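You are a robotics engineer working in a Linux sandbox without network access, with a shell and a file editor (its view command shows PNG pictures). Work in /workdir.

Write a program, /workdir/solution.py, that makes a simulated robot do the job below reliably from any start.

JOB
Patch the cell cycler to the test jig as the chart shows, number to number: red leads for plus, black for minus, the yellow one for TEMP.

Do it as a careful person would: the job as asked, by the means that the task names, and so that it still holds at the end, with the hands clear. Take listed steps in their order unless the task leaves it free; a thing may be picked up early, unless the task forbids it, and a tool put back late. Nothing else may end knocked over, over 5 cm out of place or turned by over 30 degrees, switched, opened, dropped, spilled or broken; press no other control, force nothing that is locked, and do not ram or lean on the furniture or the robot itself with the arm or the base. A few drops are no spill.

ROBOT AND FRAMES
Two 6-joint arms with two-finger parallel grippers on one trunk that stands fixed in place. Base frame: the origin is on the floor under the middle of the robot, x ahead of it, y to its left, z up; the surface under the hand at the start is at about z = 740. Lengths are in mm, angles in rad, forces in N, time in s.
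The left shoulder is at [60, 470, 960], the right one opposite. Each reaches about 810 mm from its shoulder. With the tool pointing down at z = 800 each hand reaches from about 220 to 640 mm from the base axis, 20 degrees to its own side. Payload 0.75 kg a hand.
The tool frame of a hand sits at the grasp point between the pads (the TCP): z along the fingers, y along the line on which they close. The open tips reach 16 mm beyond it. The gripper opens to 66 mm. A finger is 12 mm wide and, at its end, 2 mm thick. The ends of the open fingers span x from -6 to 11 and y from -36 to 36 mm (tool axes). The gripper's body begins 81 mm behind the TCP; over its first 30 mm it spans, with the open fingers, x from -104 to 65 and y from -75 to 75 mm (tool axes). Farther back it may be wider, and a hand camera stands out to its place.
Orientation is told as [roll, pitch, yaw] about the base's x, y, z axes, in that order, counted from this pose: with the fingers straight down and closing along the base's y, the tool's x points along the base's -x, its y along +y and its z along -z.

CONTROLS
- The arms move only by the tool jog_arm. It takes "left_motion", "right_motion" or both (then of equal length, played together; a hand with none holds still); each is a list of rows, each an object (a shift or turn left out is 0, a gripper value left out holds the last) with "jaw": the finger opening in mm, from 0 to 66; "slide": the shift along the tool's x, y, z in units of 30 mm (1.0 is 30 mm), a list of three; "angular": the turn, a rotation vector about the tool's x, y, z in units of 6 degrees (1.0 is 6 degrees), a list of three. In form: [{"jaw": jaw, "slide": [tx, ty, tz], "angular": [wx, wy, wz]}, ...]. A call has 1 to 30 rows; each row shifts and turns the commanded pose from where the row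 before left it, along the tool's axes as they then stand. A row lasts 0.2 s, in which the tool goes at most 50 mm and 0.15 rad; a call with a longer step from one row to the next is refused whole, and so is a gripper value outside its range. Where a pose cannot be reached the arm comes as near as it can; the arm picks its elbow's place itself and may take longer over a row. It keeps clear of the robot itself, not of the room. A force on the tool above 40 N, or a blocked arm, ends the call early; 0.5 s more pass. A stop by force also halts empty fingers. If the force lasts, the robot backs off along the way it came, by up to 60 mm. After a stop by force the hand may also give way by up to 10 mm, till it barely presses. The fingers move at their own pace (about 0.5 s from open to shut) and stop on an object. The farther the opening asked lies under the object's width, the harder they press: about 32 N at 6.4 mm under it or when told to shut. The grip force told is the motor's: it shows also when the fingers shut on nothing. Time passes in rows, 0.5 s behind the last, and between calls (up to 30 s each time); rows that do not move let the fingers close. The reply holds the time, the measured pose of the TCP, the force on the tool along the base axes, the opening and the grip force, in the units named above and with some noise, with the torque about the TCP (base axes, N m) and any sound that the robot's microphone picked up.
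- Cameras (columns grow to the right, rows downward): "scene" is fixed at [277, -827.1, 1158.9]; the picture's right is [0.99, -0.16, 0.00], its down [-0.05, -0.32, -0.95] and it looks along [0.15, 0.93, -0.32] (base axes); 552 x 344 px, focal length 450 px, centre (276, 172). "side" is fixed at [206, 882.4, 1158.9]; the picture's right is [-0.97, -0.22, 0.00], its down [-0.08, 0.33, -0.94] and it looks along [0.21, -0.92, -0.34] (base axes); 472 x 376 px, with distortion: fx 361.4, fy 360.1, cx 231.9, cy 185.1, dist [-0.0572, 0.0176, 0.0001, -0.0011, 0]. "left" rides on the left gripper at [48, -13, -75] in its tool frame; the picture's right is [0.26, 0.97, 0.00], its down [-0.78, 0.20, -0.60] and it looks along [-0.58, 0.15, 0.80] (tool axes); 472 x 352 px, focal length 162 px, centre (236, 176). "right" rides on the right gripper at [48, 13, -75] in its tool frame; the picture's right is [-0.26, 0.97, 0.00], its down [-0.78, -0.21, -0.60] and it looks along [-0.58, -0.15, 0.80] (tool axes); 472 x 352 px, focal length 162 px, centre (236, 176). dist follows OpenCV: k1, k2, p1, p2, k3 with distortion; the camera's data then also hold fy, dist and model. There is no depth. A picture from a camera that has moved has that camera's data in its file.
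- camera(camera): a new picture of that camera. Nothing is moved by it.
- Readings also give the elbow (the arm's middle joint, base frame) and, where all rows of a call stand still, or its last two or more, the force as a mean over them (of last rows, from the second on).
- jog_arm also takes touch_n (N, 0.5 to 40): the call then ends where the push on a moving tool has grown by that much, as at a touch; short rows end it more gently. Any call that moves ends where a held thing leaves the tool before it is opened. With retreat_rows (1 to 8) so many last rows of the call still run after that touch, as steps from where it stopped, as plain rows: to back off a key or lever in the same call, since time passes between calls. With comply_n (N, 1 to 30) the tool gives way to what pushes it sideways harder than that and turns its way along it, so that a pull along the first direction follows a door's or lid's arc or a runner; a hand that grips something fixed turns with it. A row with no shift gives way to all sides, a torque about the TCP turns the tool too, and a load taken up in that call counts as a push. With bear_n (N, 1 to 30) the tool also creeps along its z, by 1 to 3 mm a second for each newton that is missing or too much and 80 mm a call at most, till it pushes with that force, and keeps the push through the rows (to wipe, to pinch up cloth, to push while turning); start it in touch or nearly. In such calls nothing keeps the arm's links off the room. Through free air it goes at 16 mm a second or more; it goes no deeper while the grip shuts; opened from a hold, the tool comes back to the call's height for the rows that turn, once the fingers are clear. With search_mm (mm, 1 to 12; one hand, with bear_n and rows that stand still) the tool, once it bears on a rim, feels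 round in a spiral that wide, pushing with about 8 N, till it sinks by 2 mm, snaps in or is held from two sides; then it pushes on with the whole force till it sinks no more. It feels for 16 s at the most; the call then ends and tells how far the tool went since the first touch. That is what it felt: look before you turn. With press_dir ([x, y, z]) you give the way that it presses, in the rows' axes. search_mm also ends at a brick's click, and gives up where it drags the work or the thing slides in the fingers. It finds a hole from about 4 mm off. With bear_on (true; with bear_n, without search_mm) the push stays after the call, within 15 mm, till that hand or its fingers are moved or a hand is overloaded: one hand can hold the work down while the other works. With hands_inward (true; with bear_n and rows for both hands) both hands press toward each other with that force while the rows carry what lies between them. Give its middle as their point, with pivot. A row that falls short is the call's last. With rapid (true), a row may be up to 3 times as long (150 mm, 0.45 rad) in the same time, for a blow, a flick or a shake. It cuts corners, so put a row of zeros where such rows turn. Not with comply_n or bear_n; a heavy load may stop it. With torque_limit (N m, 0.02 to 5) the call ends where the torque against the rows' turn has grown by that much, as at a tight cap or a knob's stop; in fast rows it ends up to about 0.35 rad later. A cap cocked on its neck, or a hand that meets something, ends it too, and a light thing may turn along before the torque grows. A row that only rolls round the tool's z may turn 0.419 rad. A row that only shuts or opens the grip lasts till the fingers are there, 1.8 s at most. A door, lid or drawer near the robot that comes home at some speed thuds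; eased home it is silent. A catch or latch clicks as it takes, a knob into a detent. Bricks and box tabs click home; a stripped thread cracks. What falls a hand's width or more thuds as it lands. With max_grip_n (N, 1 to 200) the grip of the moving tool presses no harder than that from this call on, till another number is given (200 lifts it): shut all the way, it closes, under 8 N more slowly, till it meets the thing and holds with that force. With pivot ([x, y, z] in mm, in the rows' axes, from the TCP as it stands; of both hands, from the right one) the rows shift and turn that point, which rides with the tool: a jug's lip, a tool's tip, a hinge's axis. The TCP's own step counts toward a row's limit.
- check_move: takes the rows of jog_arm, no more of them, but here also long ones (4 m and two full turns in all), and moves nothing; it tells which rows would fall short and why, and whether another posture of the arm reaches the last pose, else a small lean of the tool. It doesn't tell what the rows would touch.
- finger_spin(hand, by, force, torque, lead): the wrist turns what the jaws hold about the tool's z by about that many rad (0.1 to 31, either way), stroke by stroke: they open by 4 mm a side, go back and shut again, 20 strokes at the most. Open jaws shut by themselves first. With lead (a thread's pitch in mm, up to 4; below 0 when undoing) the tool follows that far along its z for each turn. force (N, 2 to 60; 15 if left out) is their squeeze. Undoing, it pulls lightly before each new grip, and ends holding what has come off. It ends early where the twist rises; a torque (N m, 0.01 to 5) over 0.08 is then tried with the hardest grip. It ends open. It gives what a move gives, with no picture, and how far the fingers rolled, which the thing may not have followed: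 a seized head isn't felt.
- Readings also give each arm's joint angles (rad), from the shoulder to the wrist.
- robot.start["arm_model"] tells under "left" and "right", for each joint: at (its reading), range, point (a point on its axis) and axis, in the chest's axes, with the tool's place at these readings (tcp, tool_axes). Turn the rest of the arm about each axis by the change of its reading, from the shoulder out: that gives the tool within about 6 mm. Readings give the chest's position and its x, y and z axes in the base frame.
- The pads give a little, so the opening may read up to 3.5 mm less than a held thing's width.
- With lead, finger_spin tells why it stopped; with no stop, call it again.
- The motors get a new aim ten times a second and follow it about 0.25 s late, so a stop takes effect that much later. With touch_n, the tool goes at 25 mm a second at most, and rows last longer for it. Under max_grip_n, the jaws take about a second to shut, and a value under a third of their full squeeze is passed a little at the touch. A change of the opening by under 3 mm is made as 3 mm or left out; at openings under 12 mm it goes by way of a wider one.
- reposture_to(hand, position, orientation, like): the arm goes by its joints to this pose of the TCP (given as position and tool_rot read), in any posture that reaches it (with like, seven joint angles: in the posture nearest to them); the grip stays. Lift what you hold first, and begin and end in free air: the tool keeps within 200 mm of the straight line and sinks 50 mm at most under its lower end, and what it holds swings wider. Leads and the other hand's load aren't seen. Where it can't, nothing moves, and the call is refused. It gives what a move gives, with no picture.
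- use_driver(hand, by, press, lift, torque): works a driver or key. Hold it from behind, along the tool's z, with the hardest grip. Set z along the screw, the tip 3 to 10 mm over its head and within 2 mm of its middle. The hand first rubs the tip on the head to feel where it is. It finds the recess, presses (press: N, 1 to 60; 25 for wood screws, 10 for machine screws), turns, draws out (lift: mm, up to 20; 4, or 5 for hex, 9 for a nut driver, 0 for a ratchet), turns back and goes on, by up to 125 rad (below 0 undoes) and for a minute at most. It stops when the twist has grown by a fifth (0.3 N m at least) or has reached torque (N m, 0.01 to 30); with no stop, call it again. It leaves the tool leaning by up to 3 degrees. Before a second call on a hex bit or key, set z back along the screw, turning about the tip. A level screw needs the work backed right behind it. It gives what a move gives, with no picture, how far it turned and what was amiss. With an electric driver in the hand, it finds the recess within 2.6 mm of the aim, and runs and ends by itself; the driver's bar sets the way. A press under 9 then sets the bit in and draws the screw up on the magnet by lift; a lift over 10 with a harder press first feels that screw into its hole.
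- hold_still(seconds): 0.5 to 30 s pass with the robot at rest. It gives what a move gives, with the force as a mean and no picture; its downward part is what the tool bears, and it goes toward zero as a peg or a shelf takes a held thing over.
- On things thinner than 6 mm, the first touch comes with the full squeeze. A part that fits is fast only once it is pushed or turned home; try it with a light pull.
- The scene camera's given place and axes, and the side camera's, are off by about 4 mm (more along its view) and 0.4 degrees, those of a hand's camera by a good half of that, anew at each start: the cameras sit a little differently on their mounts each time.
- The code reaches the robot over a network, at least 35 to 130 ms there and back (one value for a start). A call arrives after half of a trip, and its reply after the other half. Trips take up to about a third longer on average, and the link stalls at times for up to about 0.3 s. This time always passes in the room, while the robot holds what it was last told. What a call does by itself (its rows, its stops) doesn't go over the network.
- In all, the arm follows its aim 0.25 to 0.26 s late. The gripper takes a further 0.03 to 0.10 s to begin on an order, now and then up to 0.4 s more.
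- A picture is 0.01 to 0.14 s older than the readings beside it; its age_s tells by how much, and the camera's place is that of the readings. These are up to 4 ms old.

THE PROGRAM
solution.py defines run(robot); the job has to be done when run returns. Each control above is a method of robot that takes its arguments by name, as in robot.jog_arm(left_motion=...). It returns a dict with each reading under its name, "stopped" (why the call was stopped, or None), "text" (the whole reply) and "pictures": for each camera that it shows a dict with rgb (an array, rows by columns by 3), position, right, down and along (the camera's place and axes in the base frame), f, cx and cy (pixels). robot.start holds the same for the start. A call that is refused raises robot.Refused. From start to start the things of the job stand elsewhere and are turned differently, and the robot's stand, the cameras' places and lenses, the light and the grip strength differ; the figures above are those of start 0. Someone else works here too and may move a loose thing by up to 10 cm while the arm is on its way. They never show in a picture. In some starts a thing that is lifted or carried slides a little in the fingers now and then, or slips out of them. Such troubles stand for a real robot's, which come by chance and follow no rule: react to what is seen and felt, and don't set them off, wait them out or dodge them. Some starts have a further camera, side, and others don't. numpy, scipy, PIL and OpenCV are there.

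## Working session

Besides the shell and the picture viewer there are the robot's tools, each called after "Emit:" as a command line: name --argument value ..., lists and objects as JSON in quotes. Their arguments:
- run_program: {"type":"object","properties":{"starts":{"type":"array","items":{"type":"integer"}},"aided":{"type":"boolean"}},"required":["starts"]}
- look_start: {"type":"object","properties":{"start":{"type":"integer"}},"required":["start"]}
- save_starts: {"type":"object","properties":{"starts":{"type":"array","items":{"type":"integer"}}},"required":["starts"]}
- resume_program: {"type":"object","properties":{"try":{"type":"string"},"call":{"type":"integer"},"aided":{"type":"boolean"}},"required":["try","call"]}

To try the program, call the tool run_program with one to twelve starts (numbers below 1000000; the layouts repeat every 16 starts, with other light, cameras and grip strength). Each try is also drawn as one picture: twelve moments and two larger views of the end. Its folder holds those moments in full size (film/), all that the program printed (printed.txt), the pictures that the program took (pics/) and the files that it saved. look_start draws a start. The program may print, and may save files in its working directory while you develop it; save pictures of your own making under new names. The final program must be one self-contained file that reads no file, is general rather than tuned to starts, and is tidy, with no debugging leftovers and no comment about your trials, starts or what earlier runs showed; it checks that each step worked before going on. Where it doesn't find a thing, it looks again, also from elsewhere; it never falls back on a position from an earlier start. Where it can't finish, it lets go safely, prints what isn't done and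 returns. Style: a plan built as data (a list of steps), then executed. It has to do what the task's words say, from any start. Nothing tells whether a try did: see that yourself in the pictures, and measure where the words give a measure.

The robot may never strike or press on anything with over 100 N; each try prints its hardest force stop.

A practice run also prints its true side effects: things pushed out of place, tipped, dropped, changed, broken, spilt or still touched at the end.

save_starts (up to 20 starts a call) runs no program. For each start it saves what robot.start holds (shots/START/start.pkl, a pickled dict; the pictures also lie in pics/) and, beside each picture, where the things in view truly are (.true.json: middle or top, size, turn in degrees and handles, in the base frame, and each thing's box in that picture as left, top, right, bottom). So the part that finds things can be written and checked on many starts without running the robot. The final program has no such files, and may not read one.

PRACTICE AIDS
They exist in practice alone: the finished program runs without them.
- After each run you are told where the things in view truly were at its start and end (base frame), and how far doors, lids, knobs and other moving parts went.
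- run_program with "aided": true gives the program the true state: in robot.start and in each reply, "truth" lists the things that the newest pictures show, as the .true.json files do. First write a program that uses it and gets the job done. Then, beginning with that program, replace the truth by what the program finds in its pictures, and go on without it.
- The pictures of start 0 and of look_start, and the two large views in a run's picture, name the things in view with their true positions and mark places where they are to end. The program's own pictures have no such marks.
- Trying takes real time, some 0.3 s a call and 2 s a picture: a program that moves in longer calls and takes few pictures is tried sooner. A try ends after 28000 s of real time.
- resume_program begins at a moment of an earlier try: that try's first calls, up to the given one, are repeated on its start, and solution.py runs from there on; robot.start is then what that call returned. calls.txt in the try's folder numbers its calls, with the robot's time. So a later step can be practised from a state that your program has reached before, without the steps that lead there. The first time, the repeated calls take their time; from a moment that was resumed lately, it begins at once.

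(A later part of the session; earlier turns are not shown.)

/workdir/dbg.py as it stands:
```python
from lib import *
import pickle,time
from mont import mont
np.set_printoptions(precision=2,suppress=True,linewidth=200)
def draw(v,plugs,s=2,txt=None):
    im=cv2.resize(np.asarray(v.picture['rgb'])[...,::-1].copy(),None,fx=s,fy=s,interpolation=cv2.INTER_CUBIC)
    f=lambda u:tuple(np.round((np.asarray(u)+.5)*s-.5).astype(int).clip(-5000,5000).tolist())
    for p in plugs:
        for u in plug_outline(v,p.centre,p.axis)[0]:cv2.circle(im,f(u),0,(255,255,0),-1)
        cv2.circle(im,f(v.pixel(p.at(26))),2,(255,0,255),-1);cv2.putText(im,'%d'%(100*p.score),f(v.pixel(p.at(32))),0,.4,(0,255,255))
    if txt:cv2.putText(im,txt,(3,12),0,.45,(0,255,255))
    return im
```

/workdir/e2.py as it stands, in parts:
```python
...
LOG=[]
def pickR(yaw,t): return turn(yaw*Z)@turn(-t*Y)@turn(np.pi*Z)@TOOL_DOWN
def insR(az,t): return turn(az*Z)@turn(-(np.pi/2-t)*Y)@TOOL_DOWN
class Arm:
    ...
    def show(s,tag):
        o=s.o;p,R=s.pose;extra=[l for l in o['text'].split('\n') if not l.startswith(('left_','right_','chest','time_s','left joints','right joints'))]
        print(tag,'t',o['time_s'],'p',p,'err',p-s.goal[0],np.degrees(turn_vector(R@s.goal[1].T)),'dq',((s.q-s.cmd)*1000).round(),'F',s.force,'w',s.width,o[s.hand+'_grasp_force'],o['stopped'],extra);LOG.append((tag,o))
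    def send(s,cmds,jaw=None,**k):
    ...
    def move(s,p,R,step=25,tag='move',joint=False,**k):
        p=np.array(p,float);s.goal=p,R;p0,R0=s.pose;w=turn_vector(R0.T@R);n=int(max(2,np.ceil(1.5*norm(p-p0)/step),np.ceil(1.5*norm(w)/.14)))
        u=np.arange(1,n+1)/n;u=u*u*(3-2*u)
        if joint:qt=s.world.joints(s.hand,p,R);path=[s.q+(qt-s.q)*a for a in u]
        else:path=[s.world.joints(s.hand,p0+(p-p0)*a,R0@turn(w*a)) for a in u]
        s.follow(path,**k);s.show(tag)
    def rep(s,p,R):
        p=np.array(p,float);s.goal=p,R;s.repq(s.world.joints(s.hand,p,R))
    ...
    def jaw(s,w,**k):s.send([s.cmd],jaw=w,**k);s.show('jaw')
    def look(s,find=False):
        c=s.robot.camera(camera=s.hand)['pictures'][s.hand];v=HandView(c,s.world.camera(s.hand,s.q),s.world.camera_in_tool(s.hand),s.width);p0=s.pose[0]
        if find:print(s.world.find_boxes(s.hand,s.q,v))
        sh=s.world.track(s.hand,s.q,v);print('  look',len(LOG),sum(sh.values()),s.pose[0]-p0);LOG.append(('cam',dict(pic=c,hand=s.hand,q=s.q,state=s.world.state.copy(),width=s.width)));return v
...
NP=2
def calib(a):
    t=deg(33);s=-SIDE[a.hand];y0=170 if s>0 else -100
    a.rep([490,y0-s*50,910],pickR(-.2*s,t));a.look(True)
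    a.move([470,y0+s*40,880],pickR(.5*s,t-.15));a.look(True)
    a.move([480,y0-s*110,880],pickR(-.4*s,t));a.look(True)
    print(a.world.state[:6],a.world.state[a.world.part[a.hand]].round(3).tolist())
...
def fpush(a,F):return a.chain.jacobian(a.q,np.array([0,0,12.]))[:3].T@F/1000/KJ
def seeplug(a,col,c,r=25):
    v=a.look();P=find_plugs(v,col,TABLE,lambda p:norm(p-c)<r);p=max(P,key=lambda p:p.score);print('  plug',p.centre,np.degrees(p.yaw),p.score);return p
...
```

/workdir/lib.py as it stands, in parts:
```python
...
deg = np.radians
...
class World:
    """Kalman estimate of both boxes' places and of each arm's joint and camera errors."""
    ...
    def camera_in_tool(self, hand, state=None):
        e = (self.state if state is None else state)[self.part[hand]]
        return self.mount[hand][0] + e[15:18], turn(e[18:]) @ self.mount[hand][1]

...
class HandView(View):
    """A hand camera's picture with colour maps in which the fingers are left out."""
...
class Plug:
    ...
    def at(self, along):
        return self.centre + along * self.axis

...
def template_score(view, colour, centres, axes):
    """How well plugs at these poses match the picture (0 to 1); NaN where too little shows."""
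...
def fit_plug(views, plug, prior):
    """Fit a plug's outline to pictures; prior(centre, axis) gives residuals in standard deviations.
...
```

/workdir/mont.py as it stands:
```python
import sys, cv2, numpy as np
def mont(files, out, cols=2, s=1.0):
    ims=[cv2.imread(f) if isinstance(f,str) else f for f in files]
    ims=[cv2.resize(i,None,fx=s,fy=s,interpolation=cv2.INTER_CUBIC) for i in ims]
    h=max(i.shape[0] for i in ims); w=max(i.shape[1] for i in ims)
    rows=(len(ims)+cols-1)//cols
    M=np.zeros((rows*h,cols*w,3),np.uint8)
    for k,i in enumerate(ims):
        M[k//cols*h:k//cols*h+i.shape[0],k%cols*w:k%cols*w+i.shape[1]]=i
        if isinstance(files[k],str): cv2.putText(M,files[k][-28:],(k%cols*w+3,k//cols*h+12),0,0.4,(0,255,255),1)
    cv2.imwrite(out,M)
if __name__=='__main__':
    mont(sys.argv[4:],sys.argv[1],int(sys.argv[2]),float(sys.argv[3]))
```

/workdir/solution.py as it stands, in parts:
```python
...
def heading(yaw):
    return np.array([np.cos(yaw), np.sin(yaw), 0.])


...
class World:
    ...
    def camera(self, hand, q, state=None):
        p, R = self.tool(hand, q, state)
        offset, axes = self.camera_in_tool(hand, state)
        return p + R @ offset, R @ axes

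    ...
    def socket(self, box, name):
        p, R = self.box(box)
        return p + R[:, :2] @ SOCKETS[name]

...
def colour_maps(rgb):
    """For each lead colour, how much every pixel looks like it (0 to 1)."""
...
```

View /workdir/start0/pics/000_scene.png

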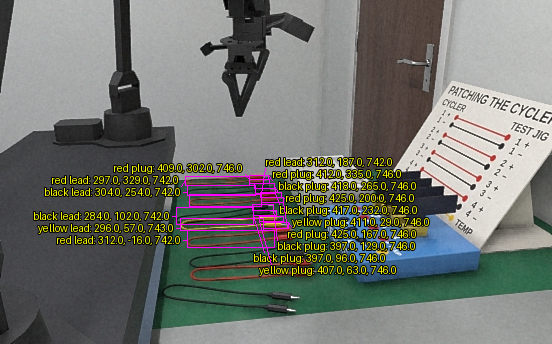

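```bash
cd /workdir; ls runs/005_start0 runs/005_start0/pics | head -80; cut -c1-260 runs/005_start0/printed.txt | grep -v '^$' | head -60
```

```text
runs/005_start0:
calls.txt
film
film.png
log.pkl
pics
printed.txt
solution.py

runs/005_start0/pics:
000_left.json
000_left.png
000_right.json
000_right.png
000_scene.json
000_scene.png
000_side.json
000_side.png
002_left.json
002_left.png
005_left.json
005_left.png
007_left.json
007_left.png
010_left.json
010_left.png
012_left.json
012_left.png
015_left.json
015_left.png
018_left.json
018_left.png
019_scene.json
019_scene.png
020_side.json
020_side.png
023_left.json
023_left.png
027_left.json
027_left.png
028_scene.json
028_scene.png
029_side.json
029_side.png
031_left.json
031_left.png
034_left.json
034_left.png
037_left.json
037_left.png
038_scene.json
038_scene.png
039_side.json
039_side.png
043_left.json
043_left.png
045_left.json
045_left.png
046_scene.json
046_scene.png
047_side.json
047_side.png
051_left.json
051_left.png
053_left.json
053_left.png
054_scene.json
054_scene.png
055_side.json
055_side.png
059_left.json
059_left.png
061_left.json
061_left.png
062_scene.json
062_scene.png
063_side.json
063_side.png
067_left.json
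067_left.png
rep t 2.6 p [510.7 201.7 898.2] err [ 0.7  1.7 -1.8] [0.09 0.22 0.55] dq [-2.  5. -3. 10.  5. -4.] F [1.1 0.  2.7] w 66.1 0.0 None []
  look 1 0.0 [0. 0. 0.]
rep t 6.6 p [487.9 124.1 902.5] err [-2.1  4.1 -7.5] [0.58 0.7  0.36] dq [-2.  4. 15. -2. -1.  6.] F [-3.2  4.5 -0.1] w 66.1 0.1 None []
['cycler', 'jig']
  look 3 15.1875 [ 6.16 -2.26  3.51]
move t 9.0 p [466.51 211.92 876.35] err [-3.49  1.92 -3.65] [0.4  0.82 0.54] dq [ 5.  7.  0.  1.  1. -2.] F [-2.   0.8  0.6] w 66.1 0.1 None []
['cycler']
  look 5 12.3125 [-0.19 -1.79 -0.37]
move t 11.9 p [479.27  59.32 878.79] err [-0.73 -0.68 -1.21] [0.15 0.13 0.04] dq [-1.  6. 13. -5. 11.  9.] F [-4.5  5.6  1.1] w 66.1 0.1 None []
['jig']
  look 7 12.71875 [ 0.07 -0.23  0.33]
[541.57 212.4    0.01 573.3  -58.33   0.04] [-0.004, -0.001, -0.001, -0.018, -0.039, -0.022, 0.0, -0.0, -0.0, -0.0, -0.001, -0.001, -0.057, 0.047, -0.166, 0.833, -0.485, 1.253, -0.0, 0.0, 0.0]
move t 16.2 p [410.43 338.5  809.36] err [ 1.39 -0.55  3.36] [-0.3  -0.49 -0.03] dq [ 3. 34. -5. -3.  4.  2.] F [ 4.6 -3.5 -3.4] w 29.9 0.1 None []
  look 9 1.4375 [ 0.13  0.16 -0.  ]
  plug [422.41 338.43 745.7 ] -3.4694651541189723 0.95
move t 17.7 p [413.08 336.88 772.76] err [ 2.65 -2.28  2.62] [-0.33 -0.61 -0.01] dq [-0. -0. 11. -0. -4.  3.] F [-3.1  2.4  3.2] w 29.9 0.2 None []
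  look 11 0.0 [0. 0. 0.]
  plug [421.92 338.11 745.54] -4.5609867284952745 1.0
move t 18.8 p [411.3  338.93 755.57] err [ 1.34 -0.13  3.61] [-0.07 -0.37  0.08] dq [  4.  -8.  -4.  20. -10. -19.] F [-5.2  0.5 11. ] w 30.2 0.1 None []
jaw t 19.8 p [412.36 343.85 755.18] err [2.41 4.78 3.22] [-0.18 -0.74  0.7 ] dq [ -9.  -6.   2. -11.   2.  11.] F [-5.8  6.6 15.7] w 10.4 31.6 None []
  look 14 0.0 [0. 0. 0.]
  held [ 3.62 10.64 13.44] [0.76 0.4  0.51] 0.06666666666666667
  truth [('r', [413.0, 339.0, 748.0], 85.0, 91), ('r', [409.0, 302.0, 746.0], 85.0, 90)]
move t 21.3 p [410.42 339.82 799.07] err [-1.95 -4.03  3.89] [-0.32 -0.58 -0.74] dq [  2.  29.   4. -30.   8.  31.] F [ 4.4 -1.8 -5. ] w 10.4 31.8 None []
move t 22.7 p [431.23 288.17 831.25] err [ 1.23 -1.83  1.25] [ 0.04 -0.51 -0.03] dq [  2.   4.  13. -27.  -3.  31.] F [-4.1  2.6  1.4] w 10.4 31.6 None []
  look 17 6.84375 [-0.2  -0.13 -0.14]
  refit [-0.03  0.06 -0.02] 0.03333333333333333
move t 31.8 p [439.34 280.36 869.21] err [-0.66  0.36 -0.79] [ 0.31  0.19 -0.19] dq [ -3.   4.  -3.   7.  -8. -11.] F [ 0.4 -0.1  0.9] w 10.4 32.0 None []
  look 19 8.3125 [ 0.24 -0.59 -0.96]
  refit [-0.03  0.07 -0.02] 0.03333333333333333
  truth [('r', [436.0, 277.0, 858.0], -93.0, 1), ('r', [434.0, 304.0, 747.0], -166.0, 83)]
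move t 34.3 p [554.09 259.44 852.07] err [-0.33 -0.35 -1.56] [-0.32  0.13 -0.05] dq [  3.   5.  17. -11.   1.  18.] F [-5.   3.1  1.6] w 10.4 31.4 None []
  look 21 4.84375 [-0.41 -0.02  0.24]
  refit [-0.01  0.02 -0.  ] 0.03333333333333333
OFF -4.5
move t 35.5 p [548.43 259.86 845.64] err [-1.27 -0.07 -1.98] [-0.14  0.22 -0.05] dq [ -2.   4.  -1.   3. -11.   2.] F [1.8 0.2 2.6] w 10.4 32.1 None []
move t 36.5 p [550.38 259.04 844.02] err [ 0.69 -0.89 -0.6 ] [ 0.07 -0.25 -0.24] dq [ 4.  7. 15. -6. -6.  3.] F [-4.   3.2  2.9] w 10.4 32.0 None []
  look 24 5.65625 [-0.36  0.35  0.26]
move t 37.6 p [551.79 259.08 843.35] err [ 2.1  -0.85  5.73] [-0.37 -0.74  0.03] dq [ 4. -5. 13.  2. -5. -1.] F [-6.4  2.6  7.1] w 10.4 32.1 None []
  look 26 5.5625 [-0.12 -0.11  0.08]
  truth [('r', [549.0, 255.0, 833.0], -93.0, 1), ('r', [437.0, 305.0, 746.0], 28.0, 90)]
  tip-S [-2.09 -1.19  1.77]
push t 38.6 p [551.99 258.99 843.08] err [ 2.29 -0.94  5.47] [-0.39 -1.01  0.2 ] dq [  5. -18.   9.  -8.   7.   7.] F [-8.6  4.7 14.1] w 10.4 32.3 None []
  tip-S [-1.68 -1.15  1.45]
OFF -3.5
move t 39.6 p [546.86 261.57 845.51] err [-3.49  1.35 -2.11] [ 0.05  0.36 -0.04] dq [ 5. 39.  8. -9.  5. 15.] F [ 5.  -4.1 -3.9] w 10.4 32.1 None []
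move t 40.6 p [551.11 261.3  844.87] err [0.76 1.08 0.25] [-0.14 -0.13  0.34] dq [ 2.  4. 15.  8. -5. -2.] F [-4.8  3.5  1.7] w 10.4 31.9 None []
  look 30 5.28125 [ 0.18  0.22 -0.02]
move t 41.7 p [551.49 259.92 843.47] err [ 1.14 -0.3   5.86] [-0.05 -0.79  0.08] dq [-2. -6. -5.  4.  4. -5.] F [ 4.6 -1.1  5.3] w 10.4 31.9 None []
  look 32 5.46875 [-0.11 -0.12 -0.09]
  truth [('r', [548.0, 255.0, 833.0], -93.0, 1), ('r', [437.0, 305.0, 746.0], 28.0, 90)]
  tip-S [-2.04 -0.44  1.85]
push t 42.8 p [551.22 259.87 843.1 ] err [ 0.87 -0.35  5.48] [-0.07 -0.96 -0.16] dq [ -2. -22.  -4. -15.  10.   8.] F [ 2.6  0.2 14.5] w 10.4 32.4 None []
  tip-S [-2.   -0.42  1.59]
OFF -2.7
move t 43.8 p [552.03 260.69 848.39] err [0.8  0.32 0.77] [-0.07  0.13 -0.1 ] dq [ 1. 41. 14. -2. -0.  0.] F [-2.1 -0.5 -3.8] w 10.4 32.0 None []
move t 44.7 p [549.91 261.61 843.49] err [-1.32  1.24 -1.13] [-0.18 -0.    0.04] dq [-4.  2.  3. -5. -8. 10.] F [ 2.1 -0.5  4.1] w 10.4 31.6 None []
  look 36 5.5625 [0.   0.08 0.09]
move t 45.8 p [552.25 259.82 843.33] err [ 1.02 -0.55  5.71] [-0.11 -0.53  0.11] dq [ -2.  -7.  15.  13.  -2. -13.] F [-5.7  3.8  5.9] w 10.4 32.2 None []
  look 38 5.46875 [-0.11 -0.07  0.16]
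```

```bash
cd /workdir; P=runs/005_start0/pics; python mont.py v/m.png 3 1.3 $P/012_left.png $P/015_left.png $P/018_left.png $P/023_left.png $P/027_left.png $P/034_left.png; cat runs/005_start0/calls.txt | head -30 | cut -c1-200
```

```text
1 2.6 s reposture_to
2 2.6 s camera
3 6.6 s reposture_to
4 6.7 s camera
5 9.0 s jog_arm
6 9.1 s camera
7 11.9 s jog_arm
8 11.9 s camera
9 16.2 s jog_arm
10 16.3 s camera
11 17.7 s jog_arm
12 17.8 s camera
13 18.8 s jog_arm
14 19.8 s jog_arm
15 19.9 s camera
16 20.1 s camera
17 20.1 s camera
18 21.3 s jog_arm
19 22.7 s jog_arm
20 22.8 s camera
21 29.5 s jog_arm
22 31.8 s jog_arm
23 31.9 s camera
24 32.1 s camera
25 32.1 s camera
26 34.3 s jog_arm
27 34.4 s camera
28 35.5 s jog_arm
29 36.5 s jog_arm
30 36.5 s camera
```

View /workdir/v/m.png

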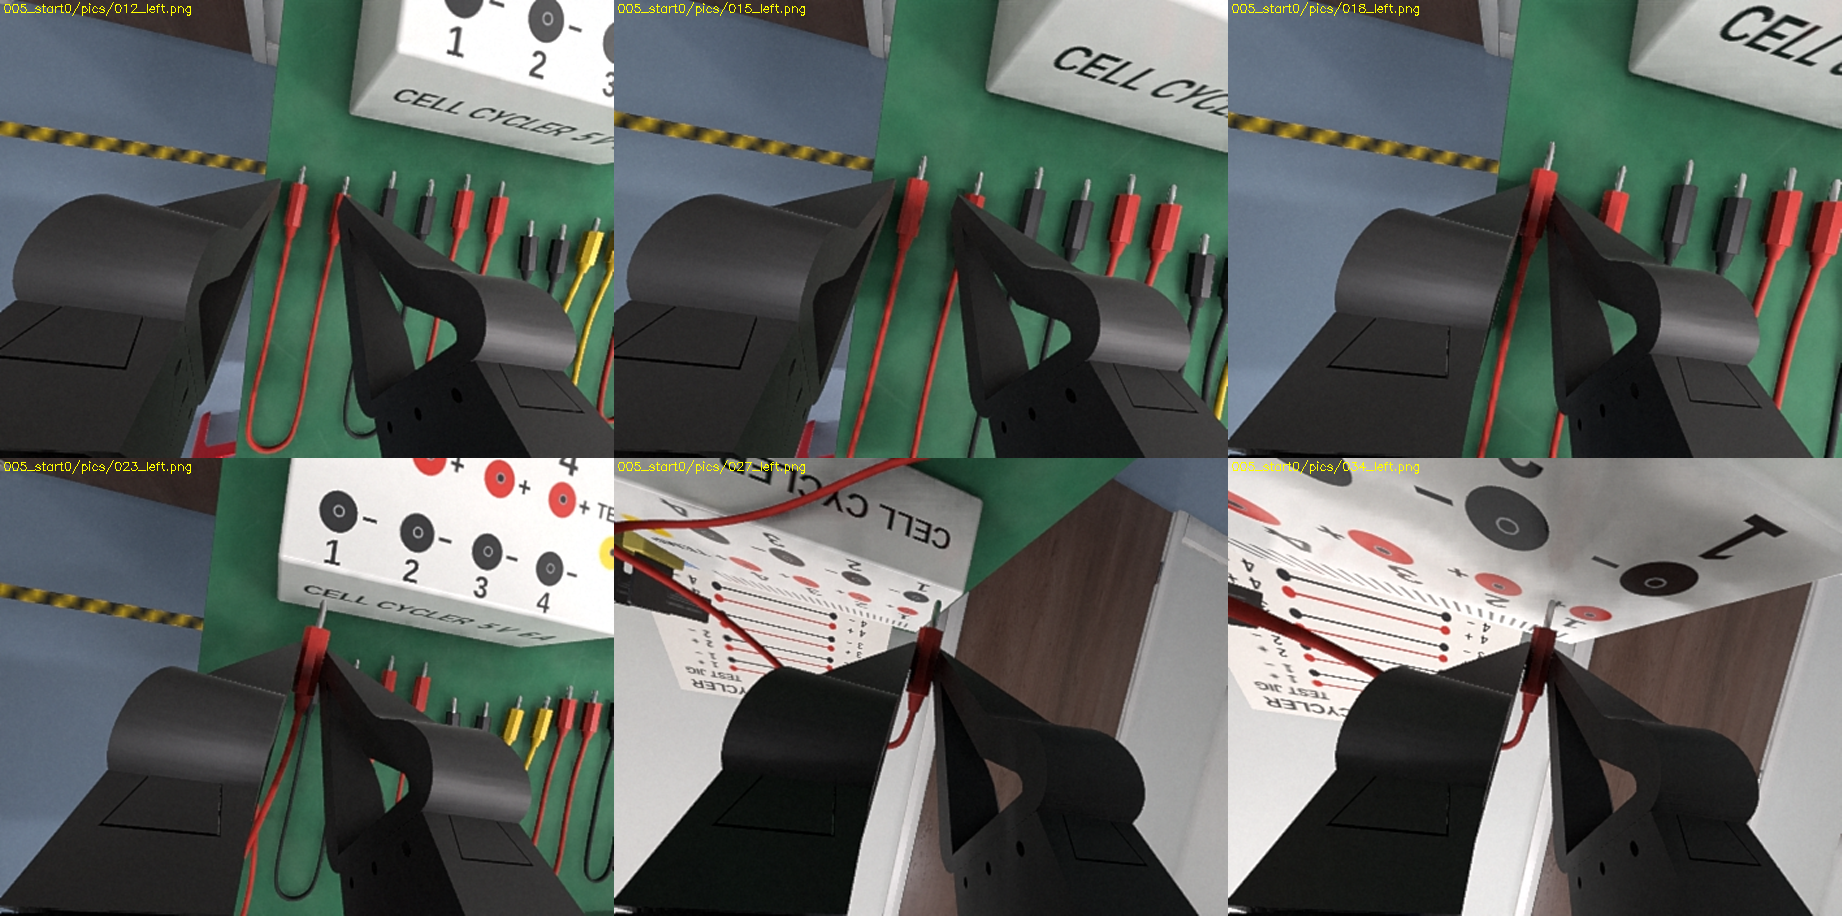

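```bash
cd /workdir; cat src/[123]*.py > lib.py; cat > t2.py <<'E'
from dbg import *
import sys
L=pickle.load(open('runs/005_start0/log.pkl','rb'))
st=pickle.load(open('shots/0/start.pkl','rb'))
W=World(st);ims=[];t=deg(33)
def held(v,col,t,n0,sn=.5,sa=.02):
    ax=np.array([np.cos(t),0,np.sin(t)]);n=np.cross(ax,Y)
    s,y=[g.ravel() for g in np.meshgrid(np.arange(-2,26,1.),np.arange(-3,3.1,1.))]
    c=s[:,None]*ax+y[:,None]*Y+n0*n
    sc=np.nan_to_num(template_score(v,col,c,np.tile(ax,(len(c),1))));k=sc.argmax()
    g=fit_plug([v],Plug(col,c[k],ax),lambda c,a:np.array([((c-6*a)@n-n0)/sn,(a@n)/sa,c[1]/2,a[1]/.03]))
    return g,sc[k]
for i,(tag,o) in enumerate(L):
    if tag=='cam' and i>=13 and len(ims)<9:
        W.state=o['state'];v=HandView(o['pic'],W.camera_in_tool('left'),W.camera_in_tool('left'),o['width'])
        for sn,sa in((.5,.02),(50,2)):
            g,s=held(v,'red',t,9.5,sn,sa);ax=np.array([np.cos(t),0,np.sin(t)]);n=np.cross(ax,Y)
            print(i,s.round(2),round(g.score,2),np.array([g.centre@ax,g.centre[1],g.centre@n]),np.degrees([g.axis[1],g.axis@n]),g.at(26),end=' | ')
        print()
        im=draw(v,[g],5);im[cv2.resize(v.hidden.astype('u1'),None,fx=5,fy=5)>0,0]=120;ims.append(im[450:1200,950:1500])
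mont(ims[:6],'v/m.png',3,1)
E
python t2.py
```

```text
14 0.79 0.37 [10.59  1.13  9.55] [0.28 0.09] [25.46  1.26 27.97] | 14 0.79 0.37 [11.19  1.52 12.13] [0.89 1.1 ] [24.31  1.93 30.84] | 
17 0.78 0.37 [10.53  1.13  9.57] [0.2  0.13] [25.4   1.22 27.97] | 17 0.78 0.33 [10.9   1.38 11.26] [0.46 2.5 ] [24.17  1.59 30.47] | 
19 0.77 0.33 [10.33  0.19  9.55] [0.25 0.13] [25.24  0.3  27.85] | 19 0.77 0.37 [11.84  1.5  16.37] [0.92 3.86] [21.81  1.92 35.78] | 
21 0.75 0.3 [10.46  0.81  9.52] [ 1.88 -0.14] [25.41  1.66 27.78] | 21 0.75 0.37 [13.31  1.85 19.85] [ 0.65 -7.44] [23.81  2.15 35.1 ] | 
24 0.78 0.33 [10.48  0.02  9.55] [ 0.07 -0.04] [25.4   0.05 27.86] | 24 0.78 0.37 [12.8   2.14 19.4 ] [-0.34  0.94] [21.74  1.99 37.76] | 
26 0.76 0.33 [10.61  0.77  9.51] [ 1.91 -0.17] [25.55  1.63 27.85] | 26 0.76 0.27 [10.34  0.49  4.98] [  0.6  -13.24] [30.44  0.76 18.55] | 
30 0.76 0.3 [10.39  0.    9.55] [-0.31  0.07] [25.3  -0.14 27.85] | 30 0.76 0.37 [12.28  1.67 17.86] [0.89 7.44] [20.36  2.07 38.54] | 
32 0.76 0.33 [10.42 -0.05  9.55] [-0.27 -0.02] [25.35 -0.17 27.83] | 32 0.76 0.37 [12.87  2.26 20.1 ] [-0.05  3.94] [20.62  2.24 39.49] | 
36 0.78 0.3 [10.36 -0.06  9.55] [-0.36  0.06] [25.28 -0.23 27.83] | 36 0.78 0.33 [13.01  2.13 20.84] [0.61 3.44] [20.47  2.41 40.  ] | 
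```

View /workdir/v/m.png

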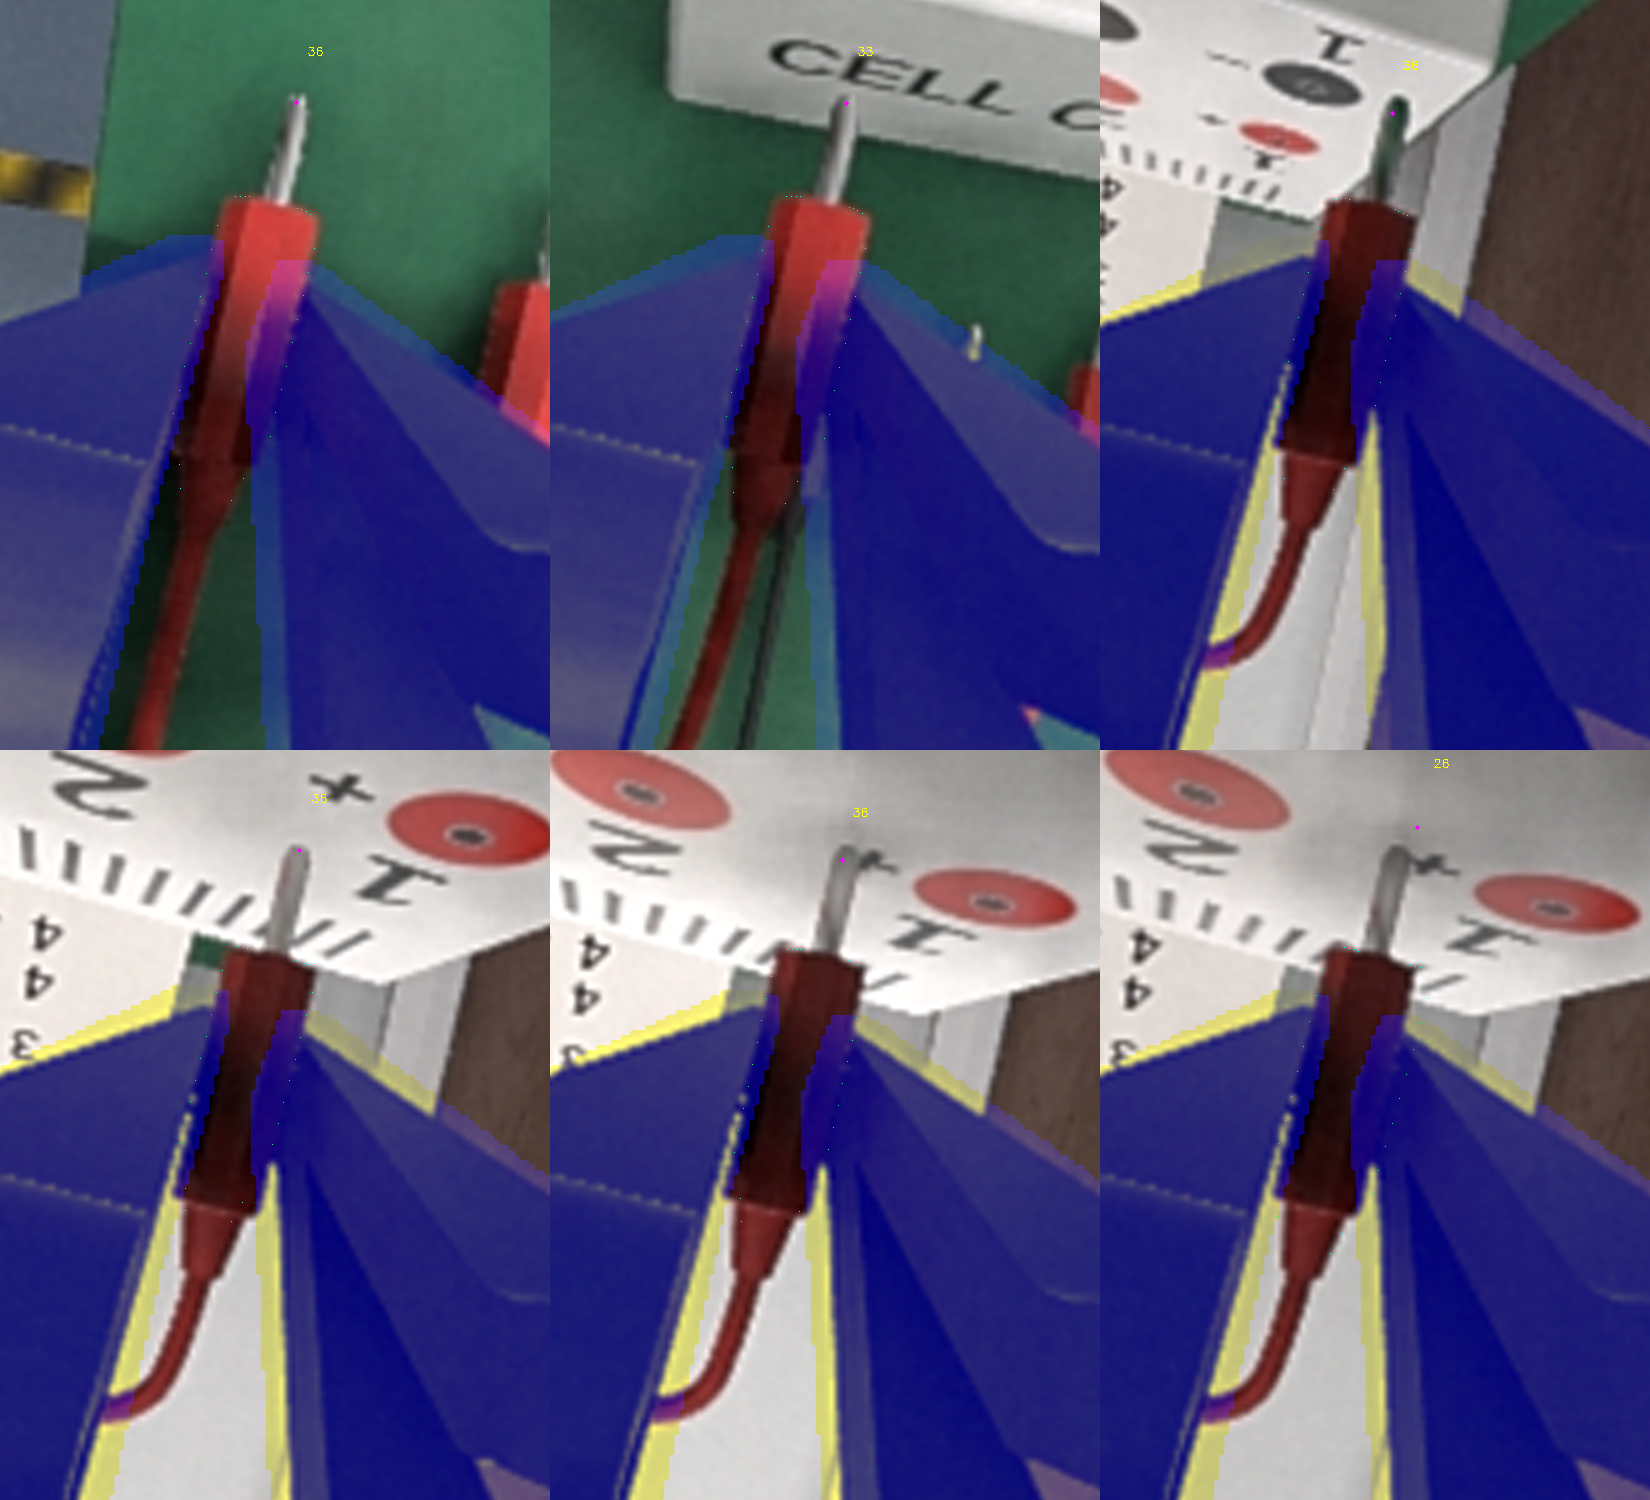

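```bash
cd /workdir; cat >> e2.py <<'E'
def held(a,col,t,n0=9.5,sn=.5,sa=.02):
    v=a.look();v.p,v.R=a.world.camera_in_tool(a.hand);v.like=colour_maps(v.rgb)
    ax=np.array([np.cos(t),0,np.sin(t)]);n=np.cross(ax,Y)
    s,y=[g.ravel() for g in np.meshgrid(np.arange(-2,26,1.),np.arange(-3,3.1,1.))]
    c=s[:,None]*ax+y[:,None]*Y+n0*n
    sc=np.nan_to_num(template_score(v,col,c,np.tile(ax,(len(c),1))));k=sc.argmax()
    g=fit_plug([v],Plug(col,c[k],ax),lambda c,a:np.array([((c-6*a)@n-n0)/sn,(a@n)/sa,c[1]/2,a[1]/.02]))
    print('  held',g.centre@ax,g.at(26),g.score,sc[k]);return g
def pick(a,col,c,yaw,t,back=14):
    R=pickR(yaw,t);a.move(c-back*heading(yaw)+60*Z,R,jaw=26,joint=True);p=seeplug(a,col,c,16)
    R=pickR(p.yaw,t);g=p.at(-back)+10.5*Z;a.move(g+14*Z,R);p=seeplug(a,col,p.centre,12);R=pickR(p.yaw,t);g=p.at(-back)+10.5*Z
    a.move(g-2.5*Z,R);a.jaw(0);return held(a,col,t)
def other(robot,cams=('side',)):
    for k in cams:
        if k in robot.start['pictures']:o=robot.camera(camera=k)
    print('  truth',[(t['name'][0],t['centre'],t.get('yaw'),t.get('tilt')) for t in o.get('truth',[]) if 'plug' in t['name']][:NP]);return o.get('truth')
E
cat src/[123]*.py e2.py > solution.py; cat >> solution.py <<'E'
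def run(robot):
  try:
    W=World(robot.start);a=Arm(robot,W,'left');t=deg(33);a.rep([510,200,900],insR(0,t));a.look();calib(a)
    h=pick(a,'red',np.array([421,338,746.]),deg(-5),t);other(robot);p,R=a.pose
    a.move(p+40*Z,R);a.move([430,290,830],R);h=held(a,'red',t)
    R=insR(.1,t);a.move([440,280,870],R,joint=True);h=held(a,'red',t);other(robot)
    S=W.socket('cycler','1+');a.move(S+12*Z-R@h.at(26),R);h=held(a,'red',t);tip=h.at(26)
    for off in (-6,-4.5,-3.5,-2.7,-2,-1.3,-.6,0,.7,1.5):
        S=W.socket('cycler','1+');print('OFF',off)
        a.move(S+6*Z+off*X-R@tip,R);a.move(S+3*Z+off*X-R@tip,R);a.look();a.move(S-4*Z+off*X-R@tip,R);a.look();other(robot);p,Rr=a.pose;print('  tip-S',p+Rr@tip-S)
        a.send([a.cmd+fpush(a,-6*Z)]);a.show('push');p,Rr=a.pose;d=p+Rr@tip-S;print('  tip-S',d)
        if d[2]<-3:break
    for i in range(9):
        a.send([a.cmd+fpush(a,-3*Z)]);a.show('push');a.look();other(robot);p,Rr=a.pose;d=p+Rr@tip-S;print('  tip-S',d)
    a.send([a.q-a.lag.mean(0)]);a.show('relax');a.look()
    a.jaw(28);a.look();other(robot)
    p,R=a.pose;a.move(p-60*X+15*Z,R);a.look();other(robot)
    a.move(p-160*X+60*Z,R);a.look();other(robot)
    a.move([450,230,900],pickR(0,t),joint=True,jaw=66);a.look();other(robot,('scene','side'))
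  finally:
    pickle.dump(LOG,open('log.pkl','wb'))
    print('\n'*3000)
E
```

```text
(no output)
```

Emit:
run_program --starts '[0]' --aided true

```text
start 0: the program ran to its end; ended at 87 s after 117 calls; force stops 0; side effects: none; picture: runs/006_start0/film.png
truly, at the start (base frame, mm): red lead middle [297.0, 329.0, 742.0]; red plug middle [412.0, 335.0, 746.0], turned 85.0 degrees; red plug middle [409.0, 302.0, 746.0], turned 85.0 degrees; black lead middle [304.0, 254.0, 742.0]; black plug middle [418.0, 265.0, 746.0], turned 88.0 degrees; black plug middle [417.0, 232.0, 746.0], turned 88.0 degrees; red lead middle [312.0, 187.0, 742.0]; red plug middle [425.0, 200.0, 746.0], turned 88.0 degrees; red plug middle [425.0, 167.0, 746.0], turned 88.0 degrees; black lead middle [284.0, 102.0, 742.0]; black plug middle [397.0, 129.0, 746.0], turned 97.0 degrees; black plug middle [397.0, 96.0, 746.0], turned 90.0 degrees; yellow lead middle [296.0, 57.0, 743.0]; yellow plug middle [407.0, 63.0, 746.0], turned 82.0 degrees; yellow plug middle [411.0, 29.0, 746.0], turned 84.0 degrees; red lead middle [312.0, -16.0, 742.0]
truly, at the end (base frame, mm): red lead middle [494.0, 217.0, 817.0]; red plug middle [552.0, 277.0, 819.0], turned -78.0 degrees; red plug middle [439.0, 303.0, 746.0], turned 27.0 degrees; black lead middle [305.0, 253.0, 742.0]; black plug middle [419.0, 265.0, 746.0], turned 88.0 degrees; black plug middle [417.0, 232.0, 746.0], turned 88.0 degrees; red lead middle [312.0, 187.0, 742.0]; red plug middle [425.0, 200.0, 746.0], turned 88.0 degrees; red plug middle [425.0, 167.0, 746.0], turned 88.0 degrees; black lead middle [284.0, 102.0, 742.0]; black plug middle [397.0, 129.0, 746.0], turned 97.0 degrees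; black plug middle [397.0, 96.0, 746.0], turned 90.0 degrees; yellow lead middle [296.0, 57.0, 743.0]; yellow plug middle [407.0, 63.0, 746.0], turned 82.0 degrees; yellow plug middle [411.0, 29.0, 746.0], turned 84.0 degrees; red lead middle [312.0, -16.0, 742.0]
```

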